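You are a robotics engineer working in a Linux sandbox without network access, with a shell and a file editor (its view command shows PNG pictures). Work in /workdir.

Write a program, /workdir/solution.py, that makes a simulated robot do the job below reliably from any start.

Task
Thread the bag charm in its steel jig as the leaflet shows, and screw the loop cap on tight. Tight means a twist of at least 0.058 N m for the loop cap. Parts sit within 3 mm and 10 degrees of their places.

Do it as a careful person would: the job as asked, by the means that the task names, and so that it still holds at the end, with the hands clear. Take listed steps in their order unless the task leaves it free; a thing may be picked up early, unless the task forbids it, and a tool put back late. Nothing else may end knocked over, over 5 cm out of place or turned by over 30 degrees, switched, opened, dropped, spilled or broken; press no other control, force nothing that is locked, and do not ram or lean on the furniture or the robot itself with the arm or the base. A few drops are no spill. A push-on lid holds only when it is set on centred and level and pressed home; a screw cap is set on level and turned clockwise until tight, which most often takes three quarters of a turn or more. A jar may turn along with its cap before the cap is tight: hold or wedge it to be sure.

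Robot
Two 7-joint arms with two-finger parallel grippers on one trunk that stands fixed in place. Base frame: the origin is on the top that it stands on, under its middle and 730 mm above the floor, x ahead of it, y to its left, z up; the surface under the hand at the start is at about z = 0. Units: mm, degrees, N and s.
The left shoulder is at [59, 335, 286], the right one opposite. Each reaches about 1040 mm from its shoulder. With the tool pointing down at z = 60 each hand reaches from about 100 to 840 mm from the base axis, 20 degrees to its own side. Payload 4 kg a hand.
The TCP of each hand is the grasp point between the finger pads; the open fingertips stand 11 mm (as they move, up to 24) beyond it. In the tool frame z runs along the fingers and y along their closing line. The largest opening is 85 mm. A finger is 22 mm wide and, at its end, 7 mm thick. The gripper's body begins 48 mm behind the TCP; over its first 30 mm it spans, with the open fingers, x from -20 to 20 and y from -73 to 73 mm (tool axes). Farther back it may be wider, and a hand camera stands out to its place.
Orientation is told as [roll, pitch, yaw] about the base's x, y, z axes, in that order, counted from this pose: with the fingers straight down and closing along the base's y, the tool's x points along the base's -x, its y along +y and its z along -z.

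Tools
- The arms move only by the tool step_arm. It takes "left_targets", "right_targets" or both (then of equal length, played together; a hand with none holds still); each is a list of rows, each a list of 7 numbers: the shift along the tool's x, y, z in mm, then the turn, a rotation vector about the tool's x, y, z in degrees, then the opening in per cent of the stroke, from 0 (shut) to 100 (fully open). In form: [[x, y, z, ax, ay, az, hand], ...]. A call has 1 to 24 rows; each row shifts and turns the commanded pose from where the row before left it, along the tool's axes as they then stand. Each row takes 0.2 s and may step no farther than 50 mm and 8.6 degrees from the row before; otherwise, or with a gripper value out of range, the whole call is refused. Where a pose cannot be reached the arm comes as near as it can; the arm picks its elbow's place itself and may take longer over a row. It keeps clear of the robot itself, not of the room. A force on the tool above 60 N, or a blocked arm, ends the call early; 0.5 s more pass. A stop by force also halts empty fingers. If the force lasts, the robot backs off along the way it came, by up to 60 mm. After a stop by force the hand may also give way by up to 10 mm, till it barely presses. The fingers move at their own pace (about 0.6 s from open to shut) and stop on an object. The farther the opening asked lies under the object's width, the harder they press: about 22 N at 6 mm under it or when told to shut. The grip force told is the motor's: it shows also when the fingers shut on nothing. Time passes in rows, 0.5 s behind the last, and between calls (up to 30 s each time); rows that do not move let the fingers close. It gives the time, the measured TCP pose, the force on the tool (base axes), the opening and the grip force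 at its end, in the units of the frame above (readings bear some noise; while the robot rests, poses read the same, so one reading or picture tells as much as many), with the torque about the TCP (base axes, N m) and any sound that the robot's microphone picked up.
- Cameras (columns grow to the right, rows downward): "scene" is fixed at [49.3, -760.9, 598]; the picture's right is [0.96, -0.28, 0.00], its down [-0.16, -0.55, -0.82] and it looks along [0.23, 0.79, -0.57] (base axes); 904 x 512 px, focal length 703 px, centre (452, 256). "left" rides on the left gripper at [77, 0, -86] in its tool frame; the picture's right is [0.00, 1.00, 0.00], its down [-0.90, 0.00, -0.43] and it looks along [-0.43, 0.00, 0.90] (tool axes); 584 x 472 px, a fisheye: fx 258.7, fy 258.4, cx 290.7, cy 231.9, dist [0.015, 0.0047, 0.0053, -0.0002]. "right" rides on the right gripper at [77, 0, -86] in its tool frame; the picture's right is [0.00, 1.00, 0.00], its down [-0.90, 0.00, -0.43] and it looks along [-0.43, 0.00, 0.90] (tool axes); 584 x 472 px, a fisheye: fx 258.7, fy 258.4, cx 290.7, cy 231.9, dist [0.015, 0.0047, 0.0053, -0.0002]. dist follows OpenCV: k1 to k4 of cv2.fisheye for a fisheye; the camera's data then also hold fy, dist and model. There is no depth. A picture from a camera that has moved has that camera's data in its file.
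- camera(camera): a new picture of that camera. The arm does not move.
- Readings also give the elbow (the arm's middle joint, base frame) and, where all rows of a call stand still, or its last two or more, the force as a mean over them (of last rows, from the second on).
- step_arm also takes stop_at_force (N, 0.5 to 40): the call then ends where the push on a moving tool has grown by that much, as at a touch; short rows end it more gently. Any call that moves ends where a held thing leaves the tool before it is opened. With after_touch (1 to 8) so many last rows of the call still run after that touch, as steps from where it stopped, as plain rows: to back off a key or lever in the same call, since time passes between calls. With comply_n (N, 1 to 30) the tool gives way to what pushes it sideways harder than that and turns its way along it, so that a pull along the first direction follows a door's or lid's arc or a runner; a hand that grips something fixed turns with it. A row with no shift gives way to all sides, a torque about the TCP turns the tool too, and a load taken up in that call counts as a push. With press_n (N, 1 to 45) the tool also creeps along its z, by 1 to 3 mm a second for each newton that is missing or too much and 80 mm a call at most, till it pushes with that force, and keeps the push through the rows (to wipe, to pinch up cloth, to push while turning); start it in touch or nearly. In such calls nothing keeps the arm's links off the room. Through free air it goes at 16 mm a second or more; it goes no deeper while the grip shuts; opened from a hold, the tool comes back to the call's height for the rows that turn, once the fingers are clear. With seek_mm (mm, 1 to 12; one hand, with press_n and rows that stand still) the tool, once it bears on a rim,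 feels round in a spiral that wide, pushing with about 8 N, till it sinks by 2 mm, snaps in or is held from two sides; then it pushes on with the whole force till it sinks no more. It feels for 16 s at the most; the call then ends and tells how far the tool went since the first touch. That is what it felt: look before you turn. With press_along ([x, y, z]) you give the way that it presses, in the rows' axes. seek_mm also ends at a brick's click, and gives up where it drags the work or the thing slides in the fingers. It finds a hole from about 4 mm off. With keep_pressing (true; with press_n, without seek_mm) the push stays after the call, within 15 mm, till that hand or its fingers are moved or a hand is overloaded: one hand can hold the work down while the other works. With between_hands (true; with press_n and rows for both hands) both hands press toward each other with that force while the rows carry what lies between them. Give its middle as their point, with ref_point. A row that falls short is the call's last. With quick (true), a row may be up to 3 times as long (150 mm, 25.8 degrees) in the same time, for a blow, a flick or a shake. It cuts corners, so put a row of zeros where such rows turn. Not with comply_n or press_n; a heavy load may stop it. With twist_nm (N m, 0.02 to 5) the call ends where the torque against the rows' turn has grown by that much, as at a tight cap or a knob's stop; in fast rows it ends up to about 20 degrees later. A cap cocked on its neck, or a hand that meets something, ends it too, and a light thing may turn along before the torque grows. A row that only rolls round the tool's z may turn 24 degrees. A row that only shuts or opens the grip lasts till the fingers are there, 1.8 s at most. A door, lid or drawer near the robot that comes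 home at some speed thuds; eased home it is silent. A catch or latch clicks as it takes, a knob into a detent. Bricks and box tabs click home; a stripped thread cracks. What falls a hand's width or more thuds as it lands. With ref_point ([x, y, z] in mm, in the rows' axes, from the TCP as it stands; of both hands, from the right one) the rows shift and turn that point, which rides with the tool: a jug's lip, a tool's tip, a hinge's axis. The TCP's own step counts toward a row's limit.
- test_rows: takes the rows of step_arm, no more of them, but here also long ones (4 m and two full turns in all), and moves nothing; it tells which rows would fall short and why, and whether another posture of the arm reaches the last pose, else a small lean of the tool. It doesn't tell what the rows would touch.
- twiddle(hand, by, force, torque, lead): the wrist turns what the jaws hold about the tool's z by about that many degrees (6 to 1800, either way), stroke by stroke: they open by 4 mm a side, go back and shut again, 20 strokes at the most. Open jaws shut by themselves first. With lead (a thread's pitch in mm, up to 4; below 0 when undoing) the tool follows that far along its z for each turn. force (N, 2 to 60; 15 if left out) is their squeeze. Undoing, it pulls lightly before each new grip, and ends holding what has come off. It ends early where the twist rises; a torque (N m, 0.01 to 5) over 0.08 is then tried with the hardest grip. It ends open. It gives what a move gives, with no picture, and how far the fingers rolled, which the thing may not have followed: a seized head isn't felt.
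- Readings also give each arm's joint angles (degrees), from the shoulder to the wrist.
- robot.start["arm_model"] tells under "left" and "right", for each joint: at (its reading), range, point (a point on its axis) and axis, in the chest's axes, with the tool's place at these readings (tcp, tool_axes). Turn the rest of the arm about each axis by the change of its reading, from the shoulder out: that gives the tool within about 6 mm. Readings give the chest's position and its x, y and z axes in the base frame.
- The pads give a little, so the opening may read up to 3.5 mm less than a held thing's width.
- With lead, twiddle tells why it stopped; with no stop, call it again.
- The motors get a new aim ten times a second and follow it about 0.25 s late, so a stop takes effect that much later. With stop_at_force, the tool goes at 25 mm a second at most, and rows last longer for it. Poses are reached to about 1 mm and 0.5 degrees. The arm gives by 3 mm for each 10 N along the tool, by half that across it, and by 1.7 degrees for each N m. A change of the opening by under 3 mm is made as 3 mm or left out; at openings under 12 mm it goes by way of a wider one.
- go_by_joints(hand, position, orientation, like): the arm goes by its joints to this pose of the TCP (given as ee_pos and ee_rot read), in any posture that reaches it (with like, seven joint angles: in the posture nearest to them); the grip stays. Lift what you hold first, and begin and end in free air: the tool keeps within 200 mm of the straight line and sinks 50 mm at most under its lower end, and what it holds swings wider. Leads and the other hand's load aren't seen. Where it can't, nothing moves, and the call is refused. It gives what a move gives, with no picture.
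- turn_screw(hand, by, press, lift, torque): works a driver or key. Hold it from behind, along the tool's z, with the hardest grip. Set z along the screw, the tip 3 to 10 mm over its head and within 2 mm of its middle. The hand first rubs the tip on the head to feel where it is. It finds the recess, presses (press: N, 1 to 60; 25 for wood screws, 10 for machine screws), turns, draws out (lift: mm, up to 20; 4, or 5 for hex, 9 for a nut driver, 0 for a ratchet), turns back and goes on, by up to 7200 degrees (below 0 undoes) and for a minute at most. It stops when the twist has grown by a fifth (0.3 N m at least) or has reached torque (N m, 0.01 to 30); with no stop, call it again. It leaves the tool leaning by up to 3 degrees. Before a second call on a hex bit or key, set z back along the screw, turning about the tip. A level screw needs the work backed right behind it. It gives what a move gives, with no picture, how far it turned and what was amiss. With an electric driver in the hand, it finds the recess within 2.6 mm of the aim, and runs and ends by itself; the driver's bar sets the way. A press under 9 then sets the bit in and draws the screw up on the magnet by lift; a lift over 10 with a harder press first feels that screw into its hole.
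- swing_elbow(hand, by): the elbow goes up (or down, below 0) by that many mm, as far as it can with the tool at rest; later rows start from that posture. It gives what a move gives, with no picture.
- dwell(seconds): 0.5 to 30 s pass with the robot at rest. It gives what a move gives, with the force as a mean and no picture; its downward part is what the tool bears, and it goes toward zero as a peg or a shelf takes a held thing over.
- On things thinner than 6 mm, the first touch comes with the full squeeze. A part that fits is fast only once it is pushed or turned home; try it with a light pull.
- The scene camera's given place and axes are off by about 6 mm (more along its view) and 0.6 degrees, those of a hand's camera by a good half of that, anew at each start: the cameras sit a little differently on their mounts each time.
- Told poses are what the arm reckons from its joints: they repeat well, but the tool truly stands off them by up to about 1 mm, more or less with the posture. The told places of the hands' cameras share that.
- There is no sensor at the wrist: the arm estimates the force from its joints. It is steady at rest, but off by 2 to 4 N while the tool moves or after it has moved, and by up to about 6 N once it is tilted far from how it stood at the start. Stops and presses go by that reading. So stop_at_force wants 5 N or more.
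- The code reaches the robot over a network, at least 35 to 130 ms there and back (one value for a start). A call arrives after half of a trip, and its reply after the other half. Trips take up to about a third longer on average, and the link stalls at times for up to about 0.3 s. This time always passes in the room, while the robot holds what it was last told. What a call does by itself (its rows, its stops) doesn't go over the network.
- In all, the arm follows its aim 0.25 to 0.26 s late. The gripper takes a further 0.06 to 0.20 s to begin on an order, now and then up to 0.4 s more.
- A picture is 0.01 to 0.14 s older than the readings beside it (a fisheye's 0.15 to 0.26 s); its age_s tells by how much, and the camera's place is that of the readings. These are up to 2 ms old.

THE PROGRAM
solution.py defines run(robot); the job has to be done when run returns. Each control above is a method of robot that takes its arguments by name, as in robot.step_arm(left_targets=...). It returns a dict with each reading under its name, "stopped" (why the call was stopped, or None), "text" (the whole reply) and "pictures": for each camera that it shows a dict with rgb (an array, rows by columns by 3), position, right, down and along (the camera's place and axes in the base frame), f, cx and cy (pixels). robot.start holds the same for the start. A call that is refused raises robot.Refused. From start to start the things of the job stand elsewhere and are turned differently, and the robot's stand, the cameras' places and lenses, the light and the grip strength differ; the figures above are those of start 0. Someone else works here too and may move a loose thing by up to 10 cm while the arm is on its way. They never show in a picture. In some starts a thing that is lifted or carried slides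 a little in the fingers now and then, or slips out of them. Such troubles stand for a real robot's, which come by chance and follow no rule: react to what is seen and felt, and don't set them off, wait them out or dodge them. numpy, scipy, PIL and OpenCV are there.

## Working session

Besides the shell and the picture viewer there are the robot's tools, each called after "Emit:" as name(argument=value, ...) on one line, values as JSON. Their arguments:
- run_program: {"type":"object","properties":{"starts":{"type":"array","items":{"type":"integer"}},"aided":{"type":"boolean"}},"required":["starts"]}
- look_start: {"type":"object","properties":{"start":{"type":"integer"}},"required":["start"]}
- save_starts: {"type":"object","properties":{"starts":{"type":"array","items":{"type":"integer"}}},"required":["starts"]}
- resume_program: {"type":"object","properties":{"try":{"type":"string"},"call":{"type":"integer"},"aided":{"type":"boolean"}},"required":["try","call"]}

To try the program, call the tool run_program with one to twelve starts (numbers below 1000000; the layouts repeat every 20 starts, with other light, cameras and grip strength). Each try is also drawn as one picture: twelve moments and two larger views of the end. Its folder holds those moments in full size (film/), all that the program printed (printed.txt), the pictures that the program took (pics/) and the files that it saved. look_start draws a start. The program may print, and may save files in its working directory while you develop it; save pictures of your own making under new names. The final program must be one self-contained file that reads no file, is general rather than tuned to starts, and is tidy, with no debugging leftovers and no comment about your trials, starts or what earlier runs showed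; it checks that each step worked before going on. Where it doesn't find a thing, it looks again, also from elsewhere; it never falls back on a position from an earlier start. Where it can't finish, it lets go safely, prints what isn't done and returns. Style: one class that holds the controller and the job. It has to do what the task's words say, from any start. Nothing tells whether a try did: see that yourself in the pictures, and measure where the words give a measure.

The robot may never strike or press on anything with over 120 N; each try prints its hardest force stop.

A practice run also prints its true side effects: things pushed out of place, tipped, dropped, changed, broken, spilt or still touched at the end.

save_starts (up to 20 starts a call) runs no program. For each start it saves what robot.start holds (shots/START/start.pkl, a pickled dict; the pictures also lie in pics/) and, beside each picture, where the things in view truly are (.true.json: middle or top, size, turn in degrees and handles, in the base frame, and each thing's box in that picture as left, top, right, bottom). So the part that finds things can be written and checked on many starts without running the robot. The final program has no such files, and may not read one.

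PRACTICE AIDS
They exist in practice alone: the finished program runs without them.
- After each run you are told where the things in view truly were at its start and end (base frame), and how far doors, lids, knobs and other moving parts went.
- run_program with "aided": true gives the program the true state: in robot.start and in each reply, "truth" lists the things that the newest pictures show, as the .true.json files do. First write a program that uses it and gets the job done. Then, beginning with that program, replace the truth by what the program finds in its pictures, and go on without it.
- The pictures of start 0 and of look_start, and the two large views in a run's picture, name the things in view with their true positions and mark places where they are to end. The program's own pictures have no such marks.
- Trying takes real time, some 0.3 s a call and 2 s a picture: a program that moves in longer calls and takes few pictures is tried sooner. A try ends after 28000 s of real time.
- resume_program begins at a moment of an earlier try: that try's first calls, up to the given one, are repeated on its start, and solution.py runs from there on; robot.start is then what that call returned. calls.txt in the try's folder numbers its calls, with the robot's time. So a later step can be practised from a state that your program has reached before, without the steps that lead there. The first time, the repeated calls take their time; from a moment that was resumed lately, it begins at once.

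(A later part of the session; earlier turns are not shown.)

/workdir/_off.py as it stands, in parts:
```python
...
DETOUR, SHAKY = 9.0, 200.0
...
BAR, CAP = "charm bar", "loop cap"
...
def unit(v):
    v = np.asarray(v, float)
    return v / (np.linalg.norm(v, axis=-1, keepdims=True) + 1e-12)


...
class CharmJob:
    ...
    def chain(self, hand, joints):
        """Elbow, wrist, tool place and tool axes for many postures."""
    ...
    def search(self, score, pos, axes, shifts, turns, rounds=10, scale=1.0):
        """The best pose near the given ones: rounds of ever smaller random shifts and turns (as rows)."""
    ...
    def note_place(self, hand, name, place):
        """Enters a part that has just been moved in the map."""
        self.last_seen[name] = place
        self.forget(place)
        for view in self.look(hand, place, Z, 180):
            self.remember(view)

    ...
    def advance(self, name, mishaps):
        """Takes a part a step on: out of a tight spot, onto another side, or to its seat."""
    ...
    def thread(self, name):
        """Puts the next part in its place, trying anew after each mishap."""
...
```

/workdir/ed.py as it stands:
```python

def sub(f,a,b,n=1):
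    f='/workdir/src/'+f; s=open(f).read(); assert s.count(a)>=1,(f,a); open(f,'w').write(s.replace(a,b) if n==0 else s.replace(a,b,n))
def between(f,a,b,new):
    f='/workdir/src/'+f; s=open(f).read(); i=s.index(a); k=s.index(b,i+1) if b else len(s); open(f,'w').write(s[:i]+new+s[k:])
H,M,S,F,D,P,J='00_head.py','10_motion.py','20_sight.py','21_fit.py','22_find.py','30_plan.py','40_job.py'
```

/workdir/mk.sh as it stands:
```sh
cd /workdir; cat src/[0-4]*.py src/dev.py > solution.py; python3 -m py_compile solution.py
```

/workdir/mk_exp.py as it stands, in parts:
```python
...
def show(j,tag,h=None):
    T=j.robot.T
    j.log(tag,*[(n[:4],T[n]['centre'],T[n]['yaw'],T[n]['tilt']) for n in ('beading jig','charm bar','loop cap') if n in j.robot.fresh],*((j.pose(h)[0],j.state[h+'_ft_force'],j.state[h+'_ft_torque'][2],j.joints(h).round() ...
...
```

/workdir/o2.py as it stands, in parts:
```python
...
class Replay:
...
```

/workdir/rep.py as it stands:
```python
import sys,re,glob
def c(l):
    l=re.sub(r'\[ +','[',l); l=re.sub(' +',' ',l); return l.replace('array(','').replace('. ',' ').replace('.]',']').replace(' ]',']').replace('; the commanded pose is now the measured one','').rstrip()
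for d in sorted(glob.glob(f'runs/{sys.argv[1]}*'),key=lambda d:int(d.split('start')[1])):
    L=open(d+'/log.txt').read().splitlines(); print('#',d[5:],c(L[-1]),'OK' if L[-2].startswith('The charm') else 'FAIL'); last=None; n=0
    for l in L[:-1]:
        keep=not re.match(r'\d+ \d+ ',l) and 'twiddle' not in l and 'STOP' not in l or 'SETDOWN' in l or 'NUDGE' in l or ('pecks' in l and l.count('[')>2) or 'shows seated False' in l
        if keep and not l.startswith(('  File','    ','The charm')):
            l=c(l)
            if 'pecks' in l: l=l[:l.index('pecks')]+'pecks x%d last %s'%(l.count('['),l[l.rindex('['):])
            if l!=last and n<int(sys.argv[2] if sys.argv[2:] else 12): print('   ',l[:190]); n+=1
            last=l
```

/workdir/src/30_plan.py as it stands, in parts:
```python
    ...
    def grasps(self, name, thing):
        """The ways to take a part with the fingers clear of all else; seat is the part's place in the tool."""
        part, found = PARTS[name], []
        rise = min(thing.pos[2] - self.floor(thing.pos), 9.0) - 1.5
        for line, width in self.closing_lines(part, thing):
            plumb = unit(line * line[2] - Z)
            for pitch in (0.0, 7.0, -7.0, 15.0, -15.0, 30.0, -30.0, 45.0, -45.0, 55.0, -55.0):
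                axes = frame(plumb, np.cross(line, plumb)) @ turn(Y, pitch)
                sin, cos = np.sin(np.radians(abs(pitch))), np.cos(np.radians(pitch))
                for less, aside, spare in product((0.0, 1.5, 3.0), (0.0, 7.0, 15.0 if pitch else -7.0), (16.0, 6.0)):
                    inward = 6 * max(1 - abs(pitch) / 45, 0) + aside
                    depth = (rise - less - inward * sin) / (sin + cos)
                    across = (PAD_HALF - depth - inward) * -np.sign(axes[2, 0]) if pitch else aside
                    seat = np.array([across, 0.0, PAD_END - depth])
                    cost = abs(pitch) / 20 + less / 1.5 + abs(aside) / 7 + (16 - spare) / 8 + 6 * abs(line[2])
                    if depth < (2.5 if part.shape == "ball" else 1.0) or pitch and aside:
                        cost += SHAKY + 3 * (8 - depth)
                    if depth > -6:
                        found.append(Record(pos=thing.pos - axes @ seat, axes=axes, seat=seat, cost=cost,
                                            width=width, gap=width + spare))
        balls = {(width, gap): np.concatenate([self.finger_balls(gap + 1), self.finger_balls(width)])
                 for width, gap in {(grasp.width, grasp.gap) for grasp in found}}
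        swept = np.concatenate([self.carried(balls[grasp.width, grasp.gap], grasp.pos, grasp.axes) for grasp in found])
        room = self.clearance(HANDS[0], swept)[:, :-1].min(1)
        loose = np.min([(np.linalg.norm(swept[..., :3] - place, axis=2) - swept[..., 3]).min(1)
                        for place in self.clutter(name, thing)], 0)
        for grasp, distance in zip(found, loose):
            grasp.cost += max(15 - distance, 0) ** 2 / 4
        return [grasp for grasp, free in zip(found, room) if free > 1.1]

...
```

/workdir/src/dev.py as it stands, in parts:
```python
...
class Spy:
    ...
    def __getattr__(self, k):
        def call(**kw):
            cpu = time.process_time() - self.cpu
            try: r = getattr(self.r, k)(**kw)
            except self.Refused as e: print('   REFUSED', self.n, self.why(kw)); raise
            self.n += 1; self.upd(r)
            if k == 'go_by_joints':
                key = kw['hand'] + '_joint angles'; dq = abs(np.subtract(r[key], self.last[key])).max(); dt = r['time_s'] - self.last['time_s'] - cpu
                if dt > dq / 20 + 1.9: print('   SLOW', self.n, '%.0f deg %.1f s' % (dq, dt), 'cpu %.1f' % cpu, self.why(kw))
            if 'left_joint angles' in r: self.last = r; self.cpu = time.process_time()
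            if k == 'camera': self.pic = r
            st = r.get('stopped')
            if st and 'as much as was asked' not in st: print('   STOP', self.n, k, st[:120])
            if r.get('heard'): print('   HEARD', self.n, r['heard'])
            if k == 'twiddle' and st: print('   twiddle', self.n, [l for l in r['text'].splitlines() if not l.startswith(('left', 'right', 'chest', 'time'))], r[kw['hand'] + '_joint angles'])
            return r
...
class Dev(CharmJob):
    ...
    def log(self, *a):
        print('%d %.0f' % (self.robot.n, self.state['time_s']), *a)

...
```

Emit:
resume_program(try="026_start28", call=399, aided=true)

```text
start 28: the program ran to its end; ended at 1097 s after 81 calls; force stops 0; side effects: none; picture: runs/028_start28/film.png
truly, at the start (base frame, mm): charm bar middle [278.0, 166.0, 72.0], turned -90.0 degrees; wooden bead middle [101.0, 51.0, 17.0], turned -49.0 degrees; aluminium cube middle [145.0, 246.0, 7.0], turned 135.0 degrees; copper cube middle [34.0, 92.0, 7.0], turned -156.0 degrees; brass cube middle [161.0, -215.0, 7.0], turned 44.0 degrees; pink bead middle [196.0, 257.0, 5.0], turned -108.0 degrees; teal bead middle [125.0, 159.0, 17.0], turned 103.0 degrees; loop cap middle [64.0, -173.0, 7.0], turned -19.0 degrees; leaflet middle [453.0, 49.0, 133.0], turned -83.0 degrees; beading jig middle [186.0, 41.0, 23.0], turned -90.0 degrees; black work board middle [206.0, 41.0, 12.0], turned -90.0 degrees; white bead middle [206.0, -114.0, 14.0], turned -90.0 degrees; purple bead middle [144.0, -54.0, 17.0], turned -90.0 degrees
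truly, at the end (base frame, mm): charm bar middle [184.0, 41.0, 84.0], turned -90.0 degrees; wooden bead middle [185.0, 42.0, 65.0], turned -71.0 degrees; aluminium cube middle [184.0, 41.0, 80.0], turned -179.0 degrees; copper cube middle [183.0, 41.0, 94.0], turned -90.0 degrees; brass cube middle [183.0, 41.0, 108.0], turned 90.0 degrees; pink bead middle [182.0, 41.0, 120.0], turned 143.0 degrees; teal bead middle [182.0, 41.0, 132.0], turned 87.0 degrees; loop cap middle [181.0, 41.0, 156.0], turned 147.0 degrees; beading jig middle [186.0, 41.0, 23.0], turned -90.0 degrees; black work board middle [206.0, 41.0, 12.0], turned -90.0 degrees; purple bead middle [144.0, -54.0, 17.0], turned -90.0 degrees; white bead middle [206.0, -114.0, 14.0], turned -90.0 degrees; leaflet middle [459.0, 42.0, 133.0], turned -84.0 degrees
```

```bash
cd /workdir && grep -v -E '  (fit brass|shows locate|bar tip)' runs/028_start28/log.txt | cut -c1-200 | head -40
```

```text
405 924 == loop cap
415 948   fit loop cap [408, 411, 415] [  74.  -276.4    7. ] m 1.12 tilt 90 yaw -160 err [-0.1  0.3  0. ] T yaw -161 tilt 90
415 948   plan inf 0.6s
417 961   plan inf 0.5s
429 990   NUDGE [  74.  -276.4    7. ] (array([ 118., -274.,    7.]), 'T yaw 179 tilt 90')
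441 1023   fit loop cap [434, 437, 441] [ 118.1 -279.9    7. ] m 1.71 tilt 90 yaw 179 err [0.2 0.1 0. ] T yaw 179 tilt 90
441 1023   plan 10.4 right seat [ 8.2  0.  21.2] z [-0.  -0.7 -0.7] gap 20.0 0.6s
442 1032   plan 6.5 left seat [-7.1  0.  20.1] z [-0.  -0.8 -0.6] gap 30.0 0.6s
447 1044   hover [ 117.9 -279.9    7. ] m 1.83 tilt 90 yaw 179 err [-0.   0.1  0. ] T yaw 179 tilt 90
460 1065   held [-6.8 -0.  19.6] -> [-6.6  0.  19.8] turn [ 0. -0.  0.] m 2.40 true [-7.   0.6 19.9] T yaw 147 tilt 0
471 1079   held [-6.4  0.  20. ] -> [-6.4  0.  20. ] turn [ 0. -0.  0.] m 2.41 true [-6.3  1.4 19.8] T yaw 147 tilt 0
473 1085   pecks [-2.8  3.1  0.3] [-0.6 -0.8 -5.3]
480 1097   shows seated True col 0.84 [181.5  41.8 149.9] m 1.72 tilt 0 yaw -13 err [ 0.5  0.8 -0.1] T yaw 147 tilt 2
```

```bash
cd /workdir && head -3 runs/027_start28/calls.txt; wc -l runs/027_start28/calls.txt; python3 mk_exp.py 027_start28 429 <<'E'
def exp(j,robot):
    j.note_place('right',CAP,np.array([87,-283,7.]))
    j.plan_nudge=lambda *a: Record(cost=np.inf)
    j.advance(CAP,0); show(j,'after')
    del j.plan_nudge
    j.thread(CAP)
E
```

```text
1 7.6 s go_by_joints
2 15.8 s go_by_joints
3 16.9 s dwell
995 runs/027_start28/calls.txt
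```

Emit:
resume_program(try="027_start28", call=429, aided=true)

```text
start 28: the program ran to its end; ended at 1052 s after 19 calls; force stops 0; side effects: none; picture: runs/029_start28/film.png
truly, at the start (base frame, mm): charm bar middle [278.0, 166.0, 72.0], turned -90.0 degrees; wooden bead middle [101.0, 51.0, 17.0], turned -49.0 degrees; aluminium cube middle [145.0, 246.0, 7.0], turned 135.0 degrees; copper cube middle [34.0, 92.0, 7.0], turned -156.0 degrees; brass cube middle [161.0, -215.0, 7.0], turned 44.0 degrees; pink bead middle [196.0, 257.0, 5.0], turned -108.0 degrees; teal bead middle [125.0, 159.0, 17.0], turned 103.0 degrees; loop cap middle [64.0, -173.0, 7.0], turned -19.0 degrees; leaflet middle [453.0, 49.0, 133.0], turned -83.0 degrees; beading jig middle [186.0, 41.0, 23.0], turned -90.0 degrees; black work board middle [206.0, 41.0, 12.0], turned -90.0 degrees; white bead middle [206.0, -114.0, 14.0], turned -90.0 degrees; purple bead middle [144.0, -54.0, 17.0], turned -90.0 degrees
truly, at the end (base frame, mm): charm bar middle [186.0, 41.0, 84.0], turned -90.0 degrees; copper cube middle [185.0, 41.0, 94.0], turned -90.0 degrees; pink bead middle [186.0, 41.0, 120.0], turned 143.0 degrees; teal bead middle [186.0, 42.0, 132.0], turned 87.0 degrees; loop cap middle [91.0, -279.0, 7.0], turned -39.0 degrees
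```

```bash
cd /workdir && grep -v -E '  (fit brass|shows locate|bar tip)' runs/029_start28/log.txt | cut -c1-200 | head -40
```

```text
447 1043   fit loop cap [440, 443, 447] [  87.4 -283.9    7. ] m 1.31 tilt 89 yaw 138 err [ 0.4 -0.3  0.1] T yaw -39 tilt 90
447 1043   plan inf 0.6s
448 1052   plan inf 0.5s
Traceback (most recent call last):
  File "solution.py", line 1664, in run
    try: exp(j,j.robot)
         ~~~^^^^^^^^^^^
  File "solution.py", line 1672, in exp
    j.advance(CAP,0); show(j,'after')
    ~~~~~~~~~^^^^^^^
  File "solution.py", line 1344, in advance
    hand, held = self.draw_bar() if name == BAR and self.bar else self.fetch(name, mishaps)
                                                                  ~~~~~~~~~~^^^^^^^^^^^^^^^
  File "solution.py", line 1339, in fetch
    raise Failed("there is no room for the fingers")
<run_path>.Failed: there is no room for the fingers
```

```bash
cd /workdir && python3 - <<'E'
from ed import *
sub(P,'(0.0, 7.0, 15.0 if pitch else -7.0)','(0.0, 7.0, 17.0 if pitch else -7.0)')
sub(P,'''                    if depth > -6:
                        found.append(Record(pos=thing.pos - axes @ seat, axes=axes, seat=seat, cost=cost,
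                                            width=width, gap=width + spare))
''','''                    if cost < SHAKY or abs(pitch) > 20 and depth > -7:
                        found.append(Record(pos=thing.pos - axes @ seat, axes=axes, seat=seat, cost=cost,
                                            width=width, gap=width + spare))
''')
E
python3 mk_exp.py 027_start28 429 <<'E'
def exp(j,robot):
    j.note_place('right',CAP,np.array([87,-283,7.]))
    j.plan_nudge=lambda *a: Record(cost=np.inf)
    j.advance(CAP,0); show(j,'after')
    del j.plan_nudge
    j.thread(CAP)
E
```

```text
(no output)
```

Emit:
resume_program(try="027_start28", call=429, aided=true)

```text
start 28: the program ran to its end; ended at 1184 s after 85 calls; force stops 0; side effects: none; picture: runs/030_start28/film.png
truly, at the start (base frame, mm): charm bar middle [278.0, 166.0, 72.0], turned -90.0 degrees; wooden bead middle [101.0, 51.0, 17.0], turned -49.0 degrees; aluminium cube middle [145.0, 246.0, 7.0], turned 135.0 degrees; copper cube middle [34.0, 92.0, 7.0], turned -156.0 degrees; brass cube middle [161.0, -215.0, 7.0], turned 44.0 degrees; pink bead middle [196.0, 257.0, 5.0], turned -108.0 degrees; teal bead middle [125.0, 159.0, 17.0], turned 103.0 degrees; loop cap middle [64.0, -173.0, 7.0], turned -19.0 degrees; leaflet middle [453.0, 49.0, 133.0], turned -83.0 degrees; beading jig middle [186.0, 41.0, 23.0], turned -90.0 degrees; black work board middle [206.0, 41.0, 12.0], turned -90.0 degrees; white bead middle [206.0, -114.0, 14.0], turned -90.0 degrees; purple bead middle [144.0, -54.0, 17.0], turned -90.0 degrees
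truly, at the end (base frame, mm): charm bar middle [185.0, 41.0, 84.0], turned -90.0 degrees; wooden bead middle [186.0, 42.0, 65.0], turned -71.0 degrees; aluminium cube middle [185.0, 41.0, 80.0], turned -179.0 degrees; copper cube middle [185.0, 41.0, 94.0], turned -89.0 degrees; brass cube middle [185.0, 41.0, 108.0], turned 91.0 degrees; pink bead middle [185.0, 41.0, 120.0], turned 143.0 degrees; teal bead middle [185.0, 41.0, 132.0], turned 87.0 degrees; loop cap middle [184.0, 41.0, 156.0], turned -19.0 degrees; beading jig middle [186.0, 41.0, 23.0], turned -90.0 degrees; black work board middle [206.0, 41.0, 12.0], turned -90.0 degrees; purple bead middle [144.0, -54.0, 17.0], turned -90.0 degrees; white bead middle [206.0, -114.0, 14.0], turned -90.0 degrees; leaflet middle [459.0, 42.0, 133.0], turned -84.0 degrees
```

```bash
cd /workdir && grep -v -E '  (fit brass|shows locate|bar tip)' runs/030_start28/log.txt | cut -c1-200 | head -40
```

```text
447 1043   fit loop cap [440, 443, 447] [  87.8 -283.5    7. ] m 1.30 tilt 87 yaw -43 err [0.4 0.3 0.3] T yaw -39 tilt 90
447 1043   plan inf 0.4s
448 1051   plan 251.2 left seat [-0.  0. 30.] z [-0.5 -0.7 -0.6] gap 30.0 0.4s
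452 1063   hover [  87.6 -283.7    7. ] m 1.58 tilt 87 yaw -45 err [ 0.4 -0.1  0.3] T yaw -39 tilt 90
462 1080 after ('bead', [186.0, 41.0, 23.0], -90.0, 0) ('char', [186.0, 41.0, 84.0], -90.0, 0) ('loop', [108.0, -252.0, 7.0], 143.0, 90)
462 1080 == loop cap
472 1111   fit loop cap [466, 469, 472] [ 104.8 -257.2    7. ] m 1.71 tilt 90 yaw 144 err [ 0.4 -0.5  0. ] T yaw 143 tilt 90
472 1111   plan 7.4 right seat [ 8.2  0.  21.2] z [-0.4 -0.6 -0.7] gap 30.0 0.4s
473 1118   plan 5.8 left seat [ 5.7  0.  20.7] z [-0.3 -0.4 -0.9] gap 30.0 0.5s
478 1126   hover [ 105.3 -257.4    7. ] m 1.93 tilt 90 yaw 144 err [ 0.9 -0.6  0. ] T yaw 143 tilt 90
   REFUSED 482 stand 90 column 20 79 other 162 left [ 72.  46.  -1. 100. -57.  28. -75.] [ 30.  35.   0.  96. -24. 105. 159.]
492 1153   held [ 5.7 -0.  20.5] -> [ 5.4  0.  20.3] turn [ 0.  0. -0.] m 2.15 true [ 5.7 -0.4 21. ] T yaw -19 tilt 0
504 1168   held [ 6.1  0.  19.9] -> [ 5.7  0.  19.6] turn [-0.  0.  0.] m 2.27 true [ 6.8 -0.5 21. ] T yaw -19 tilt 0
506 1174   pecks [-0.1  4.3 -0.8] [ 0.1 -0.4 -5.1]
513 1184   shows seated True col 0.81 [185.6  41.7 150. ] m 1.87 tilt 0 yaw -21 err [1.6 0.7 0. ] T yaw -19 tilt 1
```

```bash
cd /workdir && cat > sl.py <<'E'
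from o2 import *
import re
j=CharmJob(Replay())
for f in sorted(glob.glob('runs/02[6]_*/log.txt')+glob.glob('runs/03*/log.txt')):
  for l in open(f):
    m=re.search(r'(SLOW|REFUSED) (\d+)(.*)stand.*column (\S+) .* (left|right) \[(.*)\] \[(.*)\]',l)
    if not m or float(m[4])<1: continue
    h=m[5]; a,b=(np.array(x.split(),float) for x in (m[6],m[7])); w=np.linspace(a,b,60); e,wr,P,A=j.chain(h,w); s=''
    for nm,Q in (('tcp',P),('tip',P+24*A[:,:,2]),('fl',P-150*A[:,:,2])):
        u=unit(Q[-1]-Q[0]); d=Q-Q[0]
        s+=' %s sag %.0f bow %.0f'%(nm,min(Q[0,2],Q[-1,2])-Q[:,2].min(),np.linalg.norm(d-np.outer(d@u,u),axis=1).max())
    L=np.linalg.norm(np.diff(P,axis=0),axis=1).sum(); R=sum(np.degrees(Rotation.from_matrix(x.T@y).magnitude()) for x,y in zip(A,A[1:]))
    print(f[5:16],m[1],m[2],m[3],h,s,'len %.0f rot %.0f'%(L,R),P[0].round(),P[-1].round(),(b-a).round())
E
python3 sl.py
```

```text
026_start20 REFUSED 336   left  tcp sag 0 bow 20 tip sag 0 bow 21 fl sag 0 bow 15 len 219 rot 159 [196. 170.  53.] [316.  53. 187.] [-14.   8.   1. -31. -22.  44. 163.]
026_start22 SLOW 307  112 deg 8.7 s cpu 0.1  left  tcp sag 0 bow 36 tip sag 0 bow 47 fl sag 0 bow 13 len 227 rot 115 [363.  99.  63.] [421.  43. 231.] [  44.    3.    1.  -21.   64.   36. -113.]
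026_start23 SLOW 206  98 deg 7.0 s cpu 0.0  left  tcp sag 2 bow 84 tip sag 4 bow 95 fl sag 0 bow 22 len 358 rot 109 [ 194. -151.   49.] [317.  55. 209.] [ 31. -47.   5.  60.  98. -28. -97.]
026_start23 SLOW 394  54 deg 4.7 s cpu 0.1  left  tcp sag 0 bow 16 tip sag 0 bow 17 fl sag 0 bow 9 len 97 rot 84 [442.  58.  64.] [397. 103. 127.] [-9. -8.  2. -3. 37. 20. 55.]
026_start26 SLOW 821  127 deg 8.9 s cpu 0.0  right  tcp sag 0 bow 27 tip sag 0 bow 29 fl sag 0 bow 30 len 174 rot 127 [336.  97. 116.] [262. -28. 187.] [-31. -31.   0.  54. -42. -26. 128.]
026_start29 REFUSED 304   left  tcp sag 0 bow 80 tip sag 0 bow 85 fl sag 0 bow 45 len 384 rot 233 [ 320. -252.   48.] [184.   6. 208.] [-17. -22.   1.   2.  85.  47. 171.]
026_start29 SLOW 305  85 deg 8.7 s cpu 0.0  left  tcp sag 0 bow 25 tip sag 0 bow 27 fl sag 0 bow 14 len 161 rot 121 [ 320. -252.   48.] [ 243. -200.  166.] [ -9. -11.   0.   1.  43.  23.  85.]
026_start31 SLOW 407  123 deg 8.4 s cpu 0.0  left  tcp sag 0 bow 44 tip sag 0 bow 46 fl sag 0 bow 47 len 275 rot 124 [144. 157. 210.] [346.   3. 188.] [  33.   48.    0.  -62.   49.   39. -124.]
026_start31 REFUSED 497   right  tcp sag 0 bow 85 tip sag 0 bow 84 fl sag 0 bow 92 len 598 rot 75 [323.  -3.  57.] [ 391. -324.  515.] [-19. -56.   2. -29.  47.  36. -65.]
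026_start33 SLOW 139  53 deg 4.6 s cpu 0.0  left  tcp sag 0 bow 21 tip sag 0 bow 22 fl sag 0 bow 19 len 243 rot 180 [292. 199.  51.] [304.   6. 191.] [ 19.  -6.   1. -24. -13.  24. 160.]
026_start33 SLOW 412  97 deg 6.9 s cpu 0.0  right  tcp sag 0 bow 37 tip sag 3 bow 42 fl sag 0 bow 13 len 128 rot 83 [203. 170. 132.] [229. 189.  44.] [-28.  32.   0. -19. -51.  28.  97.]
026_start33 SLOW 440  93 deg 6.8 s cpu 0.0  right  tcp sag 22 bow 128 tip sag 23 bow 141 fl sag 14 bow 49 len 437 rot 108 [239. 192.  89.] [228. -94. 186.] [ 41.  -8.   0.  24.  80.  31. -93.]
030_start28 REFUSED 482   left  tcp sag 0 bow 18 tip sag 0 bow 16 fl sag 0 bow 28 len 430 rot 228 [ 109. -247.   48.] [206. 105. 271.] [-42. -11.   1.  -4.  33.  77. 234.]
```

```bash
cd /workdir && sed -i 's|if dt > dq / 20 + 1.9|if dt > dq / 20 + 2.7|' src/dev.py && sh mk.sh && df -h /workdir | tail -1
```

```text
/dev/vda        252G  4.4G   77G   6% /
```

Emit:
run_program(starts=[26,37,21,24,25,27,30,34,35,36,38,39], aided=true)

```text
start 26: the program ran to its end; ended at 1247 s after 453 calls; force stops 0; side effects: none; picture: runs/031_start26/film.png
truly, at the start (base frame, mm): charm bar middle [328.0, 166.0, 72.0], turned -90.0 degrees; wooden bead middle [329.0, 34.0, 17.0], turned -129.0 degrees; aluminium cube middle [67.0, -112.0, 7.0], turned -9.0 degrees; copper cube middle [220.0, 305.0, 7.0], turned -71.0 degrees; brass cube middle [78.0, 85.0, 7.0], turned -148.0 degrees; pink bead middle [347.0, 237.0, 10.0], turned -159.0 degrees; teal bead middle [276.0, -59.0, 17.0], turned -151.0 degrees; loop cap middle [324.0, -139.0, 16.0], turned 31.0 degrees; leaflet middle [509.0, 88.0, 133.0], turned -86.0 degrees; black work board middle [256.0, 41.0, 12.0], turned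 -90.0 degrees; beading jig middle [236.0, 41.0, 23.0], turned -90.0 degrees; white bead middle [256.0, -114.0, 14.0], turned -90.0 degrees; purple bead middle [194.0, -54.0, 17.0], turned -90.0 degrees
truly, at the end (base frame, mm): charm bar middle [236.0, 41.0, 84.0], turned -90.0 degrees; wooden bead middle [236.0, 40.0, 65.0], turned -85.0 degrees; aluminium cube middle [236.0, 41.0, 80.0], turned -179.0 degrees; copper cube middle [220.0, 305.0, 7.0], turned -71.0 degrees; brass cube middle [78.0, 85.0, 7.0], turned -148.0 degrees; pink bead middle [347.0, 237.0, 10.0], turned -159.0 degrees; teal bead middle [276.0, -59.0, 17.0], turned -151.0 degrees; loop cap middle [324.0, -139.0, 16.0], turned 31.0 degrees

start 37: the program ran to its end; ended at 1316 s after 522 calls; force stops 0; side effects: none; picture: runs/031_start37/film.png
truly, at the start (base frame, mm): charm bar middle [378.0, 166.0, 72.0], turned -90.0 degrees; wooden bead middle [158.0, -184.0, 8.0], turned -137.0 degrees; aluminium cube middle [103.0, 146.0, 7.0], turned -85.0 degrees; copper cube middle [351.0, -56.0, 16.0], turned 99.0 degrees; brass cube middle [326.0, -235.0, 7.0], turned 159.0 degrees; pink bead middle [214.0, 28.0, 14.0], turned -141.0 degrees; teal bead middle [107.0, 107.0, 8.0], turned 88.0 degrees; loop cap middle [172.0, 125.0, 7.0], turned 174.0 degrees; leaflet middle [566.0, 27.0, 133.0], turned -91.0 degrees; white bead middle [306.0, -114.0, 14.0], turned -90.0 degrees; purple bead middle [244.0, -54.0, 17.0], turned -90.0 degrees; beading jig middle [286.0, 41.0, 23.0], turned -90.0 degrees; black work board middle [306.0, 41.0, 12.0], turned -90.0 degrees; blue cloth middle [401.0, -418.0, 16.0], its own corners [[448.0, -519.0, 5.0], [396.0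, -422.0, 1.0], [310.0, -308.0, 1.0], [468.0, -438.0, 1.0]], 26% lying open
truly, at the end (base frame, mm): charm bar middle [286.0, 42.0, 84.0], turned -92.0 degrees; wooden bead middle [286.0, 41.0, 65.0], turned -44.0 degrees; aluminium cube middle [287.0, 42.0, 80.0], turned -90.0 degrees; copper cube middle [286.0, 42.0, 94.0], turned 88.0 degrees; brass cube middle [286.0, 42.0, 108.0], turned -2.0 degrees; pink bead middle [286.0, 42.0, 120.0], turned -94.0 degrees; teal bead middle [286.0, 42.0, 132.0], turned -124.0 degrees; loop cap middle [286.0, 42.0, 153.0], turned 96.0 degrees

start 21: the program ran to its end; ended at 1460 s after 554 calls; force stops 0; side effects: none; picture: runs/031_start21/film.png
truly, at the start (base frame, mm): charm bar middle [328.0, 116.0, 72.0], turned -90.0 degrees; wooden bead middle [92.0, 93.0, 8.0], turned -48.0 degrees; aluminium cube middle [186.0, 226.0, 7.0], turned 134.0 degrees; copper cube middle [266.0, 168.0, 16.0], turned -124.0 degrees; brass cube middle [92.0, -27.0, 7.0], turned 78.0 degrees; pink bead middle [56.0, -226.0, 5.0], turned 33.0 degrees; teal bead middle [45.0, 117.0, 8.0], turned -112.0 degrees; loop cap middle [292.0, 69.0, 16.0], turned -68.0 degrees; leaflet middle [499.0, -6.0, 133.0], turned -90.0 degrees; beading jig middle [236.0, -9.0, 23.0], turned -90.0 degrees; black work board middle [256.0, -9.0, 12.0], turned -90.0 degrees; purple bead middle [194.0, -104.0, 17.0], turned -90.0 degrees; white bead middle [256.0, -164.0, 14.0], turned -90.0 degrees
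truly, at the end (base frame, mm): pink bead middle [236.0, -10.0, 120.0], turned 179.0 degrees; teal bead middle [236.0, -10.0, 132.0], turned -25.0 degrees; loop cap middle [236.0, -9.0, 153.0], turned -88.0 degrees

start 24: the program ran to its end; ended at 2861 s after 1048 calls; force stops 0; side effects: none; picture: runs/031_start24/film.png
truly, at the start (base frame, mm): charm bar middle [428.0, 116.0, 72.0], turned -90.0 degrees; wooden bead middle [237.0, 174.0, 9.0], turned 36.0 degrees; aluminium cube middle [274.0, -69.0, 16.0], turned 166.0 degrees; copper cube middle [204.0, -92.0, 7.0], turned 75.0 degrees; brass cube middle [233.0, 131.0, 7.0], turned -170.0 degrees; pink bead middle [334.0, 99.0, 14.0], turned -172.0 degrees; teal bead middle [508.0, -173.0, 8.0], turned 96.0 degrees; loop cap middle [384.0, -127.0, 16.0], turned -80.0 degrees; white bead middle [356.0, -164.0, 14.0], turned -90.0 degrees; blue cloth middle [451.0, -468.0, 16.0], its own corners [[498.0, -569.0, 5.0], [446.0, -472.0, 1.0], [360.0, -358.0, 1.0], [518.0, -488.0, 1.0]], 26% lying open; leaflet middle [622.0, 15.0, 133.0], turned -89.0 degrees; purple bead middle [294.0, -104.0, 17.0], turned -90.0 degrees; beading jig middle [336.0, -9.0, 23.0], turned -90.0 degrees; black work board middle [356.0, -9.0, 12.0], turned -90.0 degrees
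truly, at the end (base frame, mm): charm bar middle [336.0, -9.0, 84.0], turned -91.0 degrees; wooden bead middle [336.0, -9.0, 65.0], turned 32.0 degrees; aluminium cube middle [337.0, -9.0, 80.0], turned -180.0 degrees; copper cube middle [337.0, -8.0, 94.0], turned 91.0 degrees; brass cube middle [337.0, -9.0, 108.0], turned 177.0 degrees; pink bead middle [337.0, -9.0, 120.0], turned -10.0 degrees; teal bead middle [337.0, -9.0, 132.0], turned -159.0 degrees; loop cap middle [336.0, -9.0, 153.0], turned -114.0 degrees

start 25: the program ran to its end; ended at 1082 s after 440 calls; force stops 0; side effects: none; picture: runs/031_start25/film.png
truly, at the start (base frame, mm): charm bar middle [378.0, 166.0, 72.0], turned -90.0 degrees; wooden bead middle [158.0, -22.0, 8.0], turned 124.0 degrees; aluminium cube middle [252.0, 293.0, 7.0], turned 41.0 degrees; copper cube middle [373.0, 43.0, 16.0], turned -136.0 degrees; brass cube middle [385.0, -132.0, 16.0], turned -63.0 degrees; pink bead middle [103.0, 198.0, 5.0], turned 16.0 degrees; teal bead middle [109.0, 61.0, 8.0], turned -22.0 degrees; loop cap middle [205.0, -166.0, 7.0], turned 92.0 degrees; leaflet middle [569.0, 30.0, 133.0], turned -91.0 degrees; white bead middle [306.0, -114.0, 14.0], turned -90.0 degrees; beading jig middle [286.0, 41.0, 23.0], turned -90.0 degrees; purple bead middle [244.0, -54.0, 17.0], turned -90.0 degrees; black work board middle [306.0, 41.0, 12.0], turned -90.0 degrees
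truly, at the end (base frame, mm): charm bar middle [286.0, 42.0, 84.0], turned -90.0 degrees; wooden bead middle [286.0, 41.0, 65.0], turned -166.0 degrees; aluminium cube middle [285.0, 42.0, 80.0], turned -1.0 degrees; copper cube middle [285.0, 42.0, 94.0], turned -1.0 degrees; brass cube middle [285.0, 42.0, 108.0], turned -90.0 degrees; pink bead middle [285.0, 42.0, 120.0], turned -18.0 degrees; teal bead middle [285.0, 42.0, 132.0], turned -177.0 degrees; loop cap middle [286.0, 42.0, 153.0], turned -87.0 degrees

start 27: the program ran to its end; ended at 1150 s after 475 calls; force stops 0; side effects: none; picture: runs/031_start27/film.png
truly, at the start (base frame, mm): charm bar middle [278.0, 166.0, 72.0], turned -90.0 degrees; wooden bead middle [311.0, -201.0, 8.0], turned 72.0 degrees; aluminium cube middle [81.0, 77.0, 7.0], turned -117.0 degrees; copper cube middle [103.0, -91.0, 16.0], turned 70.0 degrees; brass cube middle [119.0, 42.0, 16.0], turned -58.0 degrees; pink bead middle [132.0, 260.0, 5.0], turned 98.0 degrees; teal bead middle [284.0, -106.0, 17.0], turned -141.0 degrees; loop cap middle [274.0, 74.0, 16.0], turned -1.0 degrees; leaflet middle [451.0, 76.0, 133.0], turned -85.0 degrees; white bead middle [206.0, -114.0, 14.0], turned -90.0 degrees; beading jig middle [186.0, 41.0, 23.0], turned -90.0 degrees; black work board middle [206.0, 41.0, 12.0], turned -90.0 degrees; purple bead middle [144.0, -54.0, 17.0], turned -90.0 degrees
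truly, at the end (base frame, mm): charm bar middle [186.0, 42.0, 84.0], turned -90.0 degrees; wooden bead middle [185.0, 41.0, 65.0], turned 100.0 degrees; aluminium cube middle [186.0, 42.0, 80.0], turned -1.0 degrees; copper cube middle [185.0, 42.0, 94.0], turned 0.0 degrees; brass cube middle [185.0, 42.0, 108.0], turned -89.0 degrees; pink bead middle [185.0, 41.0, 120.0], turned -171.0 degrees; teal bead middle [185.0, 41.0, 132.0], turned -73.0 degrees; loop cap middle [186.0, 42.0, 153.0], turned 91.0 degrees

start 30: the program ran to its end; ended at 954 s after 408 calls; force stops 0; side effects: none; picture: runs/031_start30/film.png
truly, at the start (base frame, mm): charm bar middle [428.0, 166.0, 72.0], turned -90.0 degrees; wooden bead middle [452.0, 51.0, 17.0], turned 93.0 degrees; aluminium cube middle [215.0, 130.0, 7.0], turned -50.0 degrees; copper cube middle [244.0, -187.0, 7.0], turned -119.0 degrees; brass cube middle [424.0, -119.0, 16.0], turned -55.0 degrees; pink bead middle [414.0, -8.0, 14.0], turned 60.0 degrees; teal bead middle [374.0, 160.0, 17.0], turned -46.0 degrees; loop cap middle [260.0, 194.0, 16.0], turned -17.0 degrees; white bead middle [356.0, -114.0, 14.0], turned -90.0 degrees; leaflet middle [605.0, 47.0, 133.0], turned -97.0 degrees; purple bead middle [294.0, -54.0, 17.0], turned -90.0 degrees; beading jig middle [336.0, 41.0, 23.0], turned -90.0 degrees; black work board middle [356.0, 41.0, 12.0], turned -90.0 degrees; blue cloth middle [451.0, -418.0, 16.0], its own corners [[498.0, -519.0, 5.0], [446.0, -422.0, 1.0], [360.0, -308.0, 1.0], [518.0, -438.0, 1.0]], 26% lying open
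truly, at the end (base frame, mm): charm bar middle [336.0, 41.0, 84.0], turned -90.0 degrees; wooden bead middle [336.0, 41.0, 65.0], turned 100.0 degrees; aluminium cube middle [337.0, 40.0, 80.0], turned 89.0 degrees; copper cube middle [336.0, 41.0, 94.0], turned -1.0 degrees; brass cube middle [337.0, 40.0, 108.0], turned -2.0 degrees; pink bead middle [337.0, 40.0, 120.0], turned 68.0 degrees; teal bead middle [337.0, 40.0, 132.0], turned 176.0 degrees; loop cap middle [336.0, 41.0, 153.0], turned -88.0 degrees

start 34: the program ran to its end; ended at 1158 s after 473 calls; force stops 0; side effects: none; picture: runs/031_start34/film.png
truly, at the start (base frame, mm): charm bar middle [278.0, 166.0, 72.0], turned -90.0 degrees; wooden bead middle [297.0, -93.0, 17.0], turned 140.0 degrees; aluminium cube middle [52.0, 112.0, 7.0], turned 73.0 degrees; copper cube middle [315.0, 53.0, 16.0], turned -158.0 degrees; brass cube middle [311.0, 155.0, 16.0], turned 136.0 degrees; pink bead middle [103.0, -9.0, 14.0], turned -109.0 degrees; teal bead middle [218.0, -55.0, 17.0], turned -130.0 degrees; loop cap middle [337.0, 214.0, 7.0], turned 10.0 degrees; leaflet middle [466.0, 88.0, 133.0], turned -91.0 degrees; black work board middle [206.0, 41.0, 12.0], turned -90.0 degrees; beading jig middle [186.0, 41.0, 23.0], turned -90.0 degrees; white bead middle [206.0, -114.0, 14.0], turned -90.0 degrees; purple bead middle [144.0, -54.0, 17.0], turned -90.0 degrees
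truly, at the end (base frame, mm): charm bar middle [185.0, 42.0, 84.0], turned -92.0 degrees; wooden bead middle [185.0, 41.0, 65.0], turned 107.0 degrees; aluminium cube middle [185.0, 42.0, 80.0], turned -1.0 degrees; copper cube middle [185.0, 42.0, 94.0], turned -92.0 degrees; brass cube middle [185.0, 42.0, 108.0], turned -1.0 degrees; pink bead middle [185.0, 42.0, 120.0], turned -127.0 degrees; teal bead middle [184.0, 42.0, 132.0], turned -70.0 degrees; loop cap middle [185.0, 42.0, 153.0], turned 102.0 degrees

start 35: the program ran to its end; ended at 1335 s after 532 calls; force stops 0; side effects: none; picture: runs/031_start35/film.png
truly, at the start (base frame, mm): charm bar middle [328.0, 66.0, 72.0], turned -90.0 degrees; wooden bead middle [106.0, -179.0, 8.0], turned 72.0 degrees; aluminium cube middle [329.0, -78.0, 16.0], turned -171.0 degrees; copper cube middle [226.0, 117.0, 16.0], turned 151.0 degrees; brass cube middle [188.0, 67.0, 16.0], turned 88.0 degrees; pink bead middle [147.0, 190.0, 5.0], turned -32.0 degrees; teal bead middle [275.0, -142.0, 17.0], turned 46.0 degrees; loop cap middle [184.0, -19.0, 16.0], turned -95.0 degrees; leaflet middle [499.0, -86.0, 133.0], turned -94.0 degrees; black work board middle [256.0, -59.0, 12.0], turned -90.0 degrees; beading jig middle [236.0, -59.0, 23.0], turned -90.0 degrees; white bead middle [256.0, -214.0, 14.0], turned -90.0 degrees; blue cloth middle [351.0, -518.0, 16.0], its own corners [[398.0, -619.0, 5.0], [346.0, -522.0, 1.0], [260.0, -408.0, 1.0], [418.0, -538.0, 1.0]], 26% lying open
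truly, at the end (base frame, mm): charm bar middle [236.0, -60.0, 84.0], turned -90.0 degrees; wooden bead middle [237.0, -60.0, 65.0], turned -175.0 degrees; aluminium cube middle [237.0, -60.0, 80.0], turned 90.0 degrees; copper cube middle [237.0, -60.0, 94.0], turned 180.0 degrees; brass cube middle [237.0, -60.0, 108.0], turned -90.0 degrees; pink bead middle [237.0, -60.0, 120.0], turned 135.0 degrees; teal bead middle [237.0, -60.0, 132.0], turned -151.0 degrees; loop cap middle [236.0, -60.0, 153.0], turned 92.0 degrees

start 36: the program ran to its end; ended at 1273 s after 469 calls; force stops 0; side effects: none; picture: runs/031_start36/film.png
truly, at the start (base frame, mm): charm bar middle [328.0, 116.0, 72.0], turned -90.0 degrees; wooden bead middle [225.0, -275.0, 8.0], turned -145.0 degrees; aluminium cube middle [215.0, 244.0, 7.0], turned -165.0 degrees; copper cube middle [356.0, 165.0, 16.0], turned -39.0 degrees; brass cube middle [293.0, -145.0, 16.0], turned 2.0 degrees; pink bead middle [126.0, 207.0, 5.0], turned -73.0 degrees; teal bead middle [291.0, -242.0, 8.0], turned 32.0 degrees; loop cap middle [177.0, -213.0, 7.0], turned -149.0 degrees; leaflet middle [513.0, -39.0, 133.0], turned -90.0 degrees; black work board middle [256.0, -9.0, 12.0], turned -90.0 degrees; beading jig middle [236.0, -9.0, 23.0], turned -90.0 degrees; white bead middle [256.0, -164.0, 14.0], turned -90.0 degrees; blue cloth middle [351.0, -468.0, 16.0], its own corners [[398.0, -569.0, 5.0], [346.0, -472.0, 1.0], [260.0, -358.0, 1.0], [418.0, -488.0, 1.0]], 26% lying open; purple bead middle [194.0, -104.0, 17.0], turned -90.0 degrees
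truly, at the end (base frame, mm): charm bar middle [236.0, -9.0, 84.0], turned -90.0 degrees; wooden bead middle [236.0, -10.0, 65.0], turned 124.0 degrees; aluminium cube middle [236.0, -10.0, 80.0], turned -90.0 degrees; copper cube middle [235.0, -10.0, 94.0], turned -90.0 degrees; brass cube middle [236.0, -10.0, 108.0], turned 0.0 degrees; pink bead middle [235.0, -10.0, 120.0], turned 121.0 degrees; teal bead middle [235.0, -10.0, 132.0], turned -66.0 degrees; loop cap middle [236.0, -9.0, 153.0], turned 93.0 degrees

start 38: the program ran to its end; ended at 1276 s after 514 calls; force stops 0; side effects: none; picture: runs/031_start38/film.png
truly, at the start (base frame, mm): charm bar middle [328.0, 66.0, 72.0], turned -90.0 degrees; wooden bead middle [128.0, 62.0, 8.0], turned -48.0 degrees; aluminium cube middle [99.0, -29.0, 7.0], turned -59.0 degrees; copper cube middle [386.0, 190.0, 7.0], turned 55.0 degrees; brass cube middle [348.0, -53.0, 16.0], turned -38.0 degrees; pink bead middle [260.0, 8.0, 14.0], turned 37.0 degrees; teal bead middle [162.0, -91.0, 17.0], turned 117.0 degrees; loop cap middle [107.0, -181.0, 7.0], turned 60.0 degrees; leaflet middle [524.0, -80.0, 133.0], turned -92.0 degrees; white bead middle [256.0, -214.0, 14.0], turned -90.0 degrees; blue cloth middle [351.0, -518.0, 16.0], its own corners [[398.0, -619.0, 5.0], [346.0, -522.0, 1.0], [260.0, -408.0, 1.0], [418.0, -538.0, 1.0]], 26% lying open; black work board middle [256.0, -59.0, 12.0], turned -90.0 degrees; beading jig middle [236.0, -59.0, 23.0], turned -90.0 degrees; purple bead middle [194.0, -154.0, 17.0], turned -90.0 degrees
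truly, at the end (base frame, mm): charm bar middle [236.0, -60.0, 84.0], turned -90.0 degrees; wooden bead middle [235.0, -61.0, 65.0], turned -160.0 degrees; aluminium cube middle [235.0, -60.0, 80.0], turned -178.0 degrees; copper cube middle [235.0, -60.0, 94.0], turned 91.0 degrees; brass cube middle [235.0, -61.0, 108.0], turned 90.0 degrees; pink bead middle [235.0, -60.0, 120.0], turned -74.0 degrees; teal bead middle [235.0, -60.0, 132.0], turned -140.0 degrees; loop cap middle [236.0, -60.0, 153.0], turned -106.0 degrees

start 39: the program ran to its end; ended at 1131 s after 472 calls; force stops 0; side effects: none; picture: runs/031_start39/film.png
truly, at the start (base frame, mm): charm bar middle [378.0, 166.0, 72.0], turned -90.0 degrees; wooden bead middle [170.0, -50.0, 8.0], turned -173.0 degrees; aluminium cube middle [291.0, -83.0, 16.0], turned -91.0 degrees; copper cube middle [440.0, 120.0, 7.0], turned 173.0 degrees; brass cube middle [338.0, -105.0, 16.0], turned 150.0 degrees; pink bead middle [359.0, 328.0, 5.0], turned 18.0 degrees; teal bead middle [211.0, 209.0, 17.0], turned 160.0 degrees; loop cap middle [244.0, 110.0, 16.0], turned 49.0 degrees; leaflet middle [572.0, 58.0, 133.0], turned -88.0 degrees; white bead middle [306.0, -114.0, 14.0], turned -90.0 degrees; purple bead middle [244.0, -54.0, 17.0], turned -90.0 degrees; beading jig middle [286.0, 41.0, 23.0], turned -90.0 degrees; black work board middle [306.0, 41.0, 12.0], turned -90.0 degrees
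truly, at the end (base frame, mm): charm bar middle [285.0, 41.0, 84.0], turned -91.0 degrees; wooden bead middle [285.0, 42.0, 65.0], turned -132.0 degrees; aluminium cube middle [285.0, 41.0, 80.0], turned -1.0 degrees; copper cube middle [286.0, 42.0, 94.0], turned 179.0 degrees; brass cube middle [286.0, 42.0, 108.0], turned 179.0 degrees; pink bead middle [286.0, 42.0, 120.0], turned -82.0 degrees; teal bead middle [286.0, 41.0, 132.0], turned 150.0 degrees; loop cap middle [285.0, 41.0, 153.0], turned 92.0 degrees
```

```bash
cd /workdir && python3 rep.py 031
```

```text
# 031_start21 553 1460 END cpu 87 OK
    brass cube: it no longer lies where it was seen
     REFUSED 297 stand 26 column 122 79 other 130 left [70 31 -1 113 -17 44 134] [88 23 0 107 38 55 -112]
    423 1084 SETDOWN ([308., 244., 7]), 'T yaw 30 tilt 90') [-0.1 0.1 -1]
# 031_start24 1048 2861 END cpu 185 OK
     HEARD 79 thud
    wooden bead: the right arm was stopped on its way (stopped (right hand): the held thing left the tool)
    wooden bead: it no longer lies where it was seen
     HEARD 346 thud
    copper cube: the right arm was stopped on its way (stopped (right hand): the held thing left the tool)
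    copper cube: the part has slipped from the fingers
     HEARD 452 thud
    copper cube: the left arm was stopped on its way (stopped (left hand): the held thing left the tool)
    530 1502 NUDGE [284.4 20.3 16] ([285., 20., 16]), 'T yaw 124 tilt 90')
    606 1686 pecks x4 last [-2 -0 -10.2]
     HEARD 638 thud
    brass cube: the right arm was stopped on its way (stopped (right hand): the held thing left the tool)
# 031_start25 439 1082 END cpu 65 OK
    311 722 NUDGE [210.5 -166.1 7] ([205., -171., 7]), 'T yaw 92 tilt 90')
     REFUSED 330 stand 67 column 15 79 other 86 left [90 48 -1 93 42 49 55] [85 47 0 90 46 88 -146]
# 031_start26 453 1247 END cpu 99 FAIL
    aluminium cube: the left arm was stopped on its way (stopped (left hand): the held thing left the tool)
    188 496 SETDOWN ([88., -134., 7]), 'T yaw 90 tilt 90') [0.1 0.1 -1]
    aluminium cube: no clear way for the left arm
    Not done: the aluminium cube is nowhere to be seen In place: charm bar, wooden bead.
# 031_start27 475 1150 END cpu 73 OK
    121 277 NUDGE [81.3 77.5 7] ([61., 100., 7]), 'T yaw -135 tilt 0')
# 031_start30 407 954 END cpu 59 OK
     REFUSED 298 stand 94 column 205 79 other 250 left [69 45 1 121 31 56 11] [9 25 0 121 -46 65 145]
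# 031_start34 473 1158 END cpu 69 OK
    346 777 SETDOWN ([255., 290., 7]), 'T yaw -150 tilt 90') [-0.1 0.1 -1]
     SLOW 369 230 deg 14.9 s cpu 0.1 stand 130 column 79 90 other 100 right [61 53 0 82 -45 38 -86] [53 60 0 59 -34 111 145]
# 031_start35 531 1335 END cpu 83 OK
     REFUSED 119 stand 184 column 142 79 other 45 left [62 61 -1 60 10 88 15] [57 49 0 69 -34 53 -98]
    129 312 SETDOWN ([305., -308., 7]), 'T yaw -30 tilt 0') [0.1 -0.1 -1]
    393 911 SETDOWN ([93., -125., 7]), 'T yaw 89 tilt 90') [0.1 -0 -1]
# 031_start36 469 1273 END cpu 70 OK
     HEARD 154 thud
    copper cube: the left arm was stopped on its way (stopped (left hand): the held thing left the tool)
    382 970 pecks x3 last [0.6 1.5 -5.4]
# 031_start37 520 1316 END cpu 81 OK
    brass cube: the right arm was stopped on its way (stopped (right hand): the held thing left the tool)
     REFUSED 357 stand 63 column 79 72 other 156 right [73 40 -1 117 -122 10 -41] [28 52 0 78 -49 90 138]
     REFUSED 357 stand 63 column 79 72 other 178 right [73 40 -1 117 -122 10 -41] [51 46 -0 97 -86 50 49]
    loop cap: the right arm was stopped on its way (stopped (right hand): the held thing left the tool)
    435 1032 pecks x5 last [-0.7 1.1 -5.2]
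# 031_start38 511 1276 END cpu 75 OK
     SLOW 296 121 deg 8.8 s cpu 0.0 stand 48 column 178 79 other 236 left [69 26 -2 121 1 33 37] [23 40 0 117 -55 77 159]
     REFUSED 304 stand 138 column 286 79 other 282 left [20 43 -3 100 -51 85 148] [-4 66 0 144 -90 61 -147]
     REFUSED 304 stand 179 column 286 79 other 282 left [20 43 -3 100 -51 85 148] [8 54 -1 122 -71 73 0]
     REFUSED 306 stand 138 column 330 79 other 423 left [7 55 -2 122 -70 72 0] [-4 66 0 144 -90 61 -147]
    315 712 SETDOWN ([229., 52., 17]), 'T yaw 135 tilt 0') [-0.1 -0.1 -1]
    teal bead: the bar's tip is not to be seen
# 031_start39 471 1131 END cpu 65 OK
    318 721 SETDOWN ([278., 150., 16]), 'T yaw -60 tilt 90') [-0.1 -0.1 -1]
     REFUSED 343 stand 116 column 75 79 other 95 left [70 16 -2 134 44 46 43] [72 56 0 67 33 106 -148]
    387 849 pecks x6 last [0.1 -0.3 -5.6]
```

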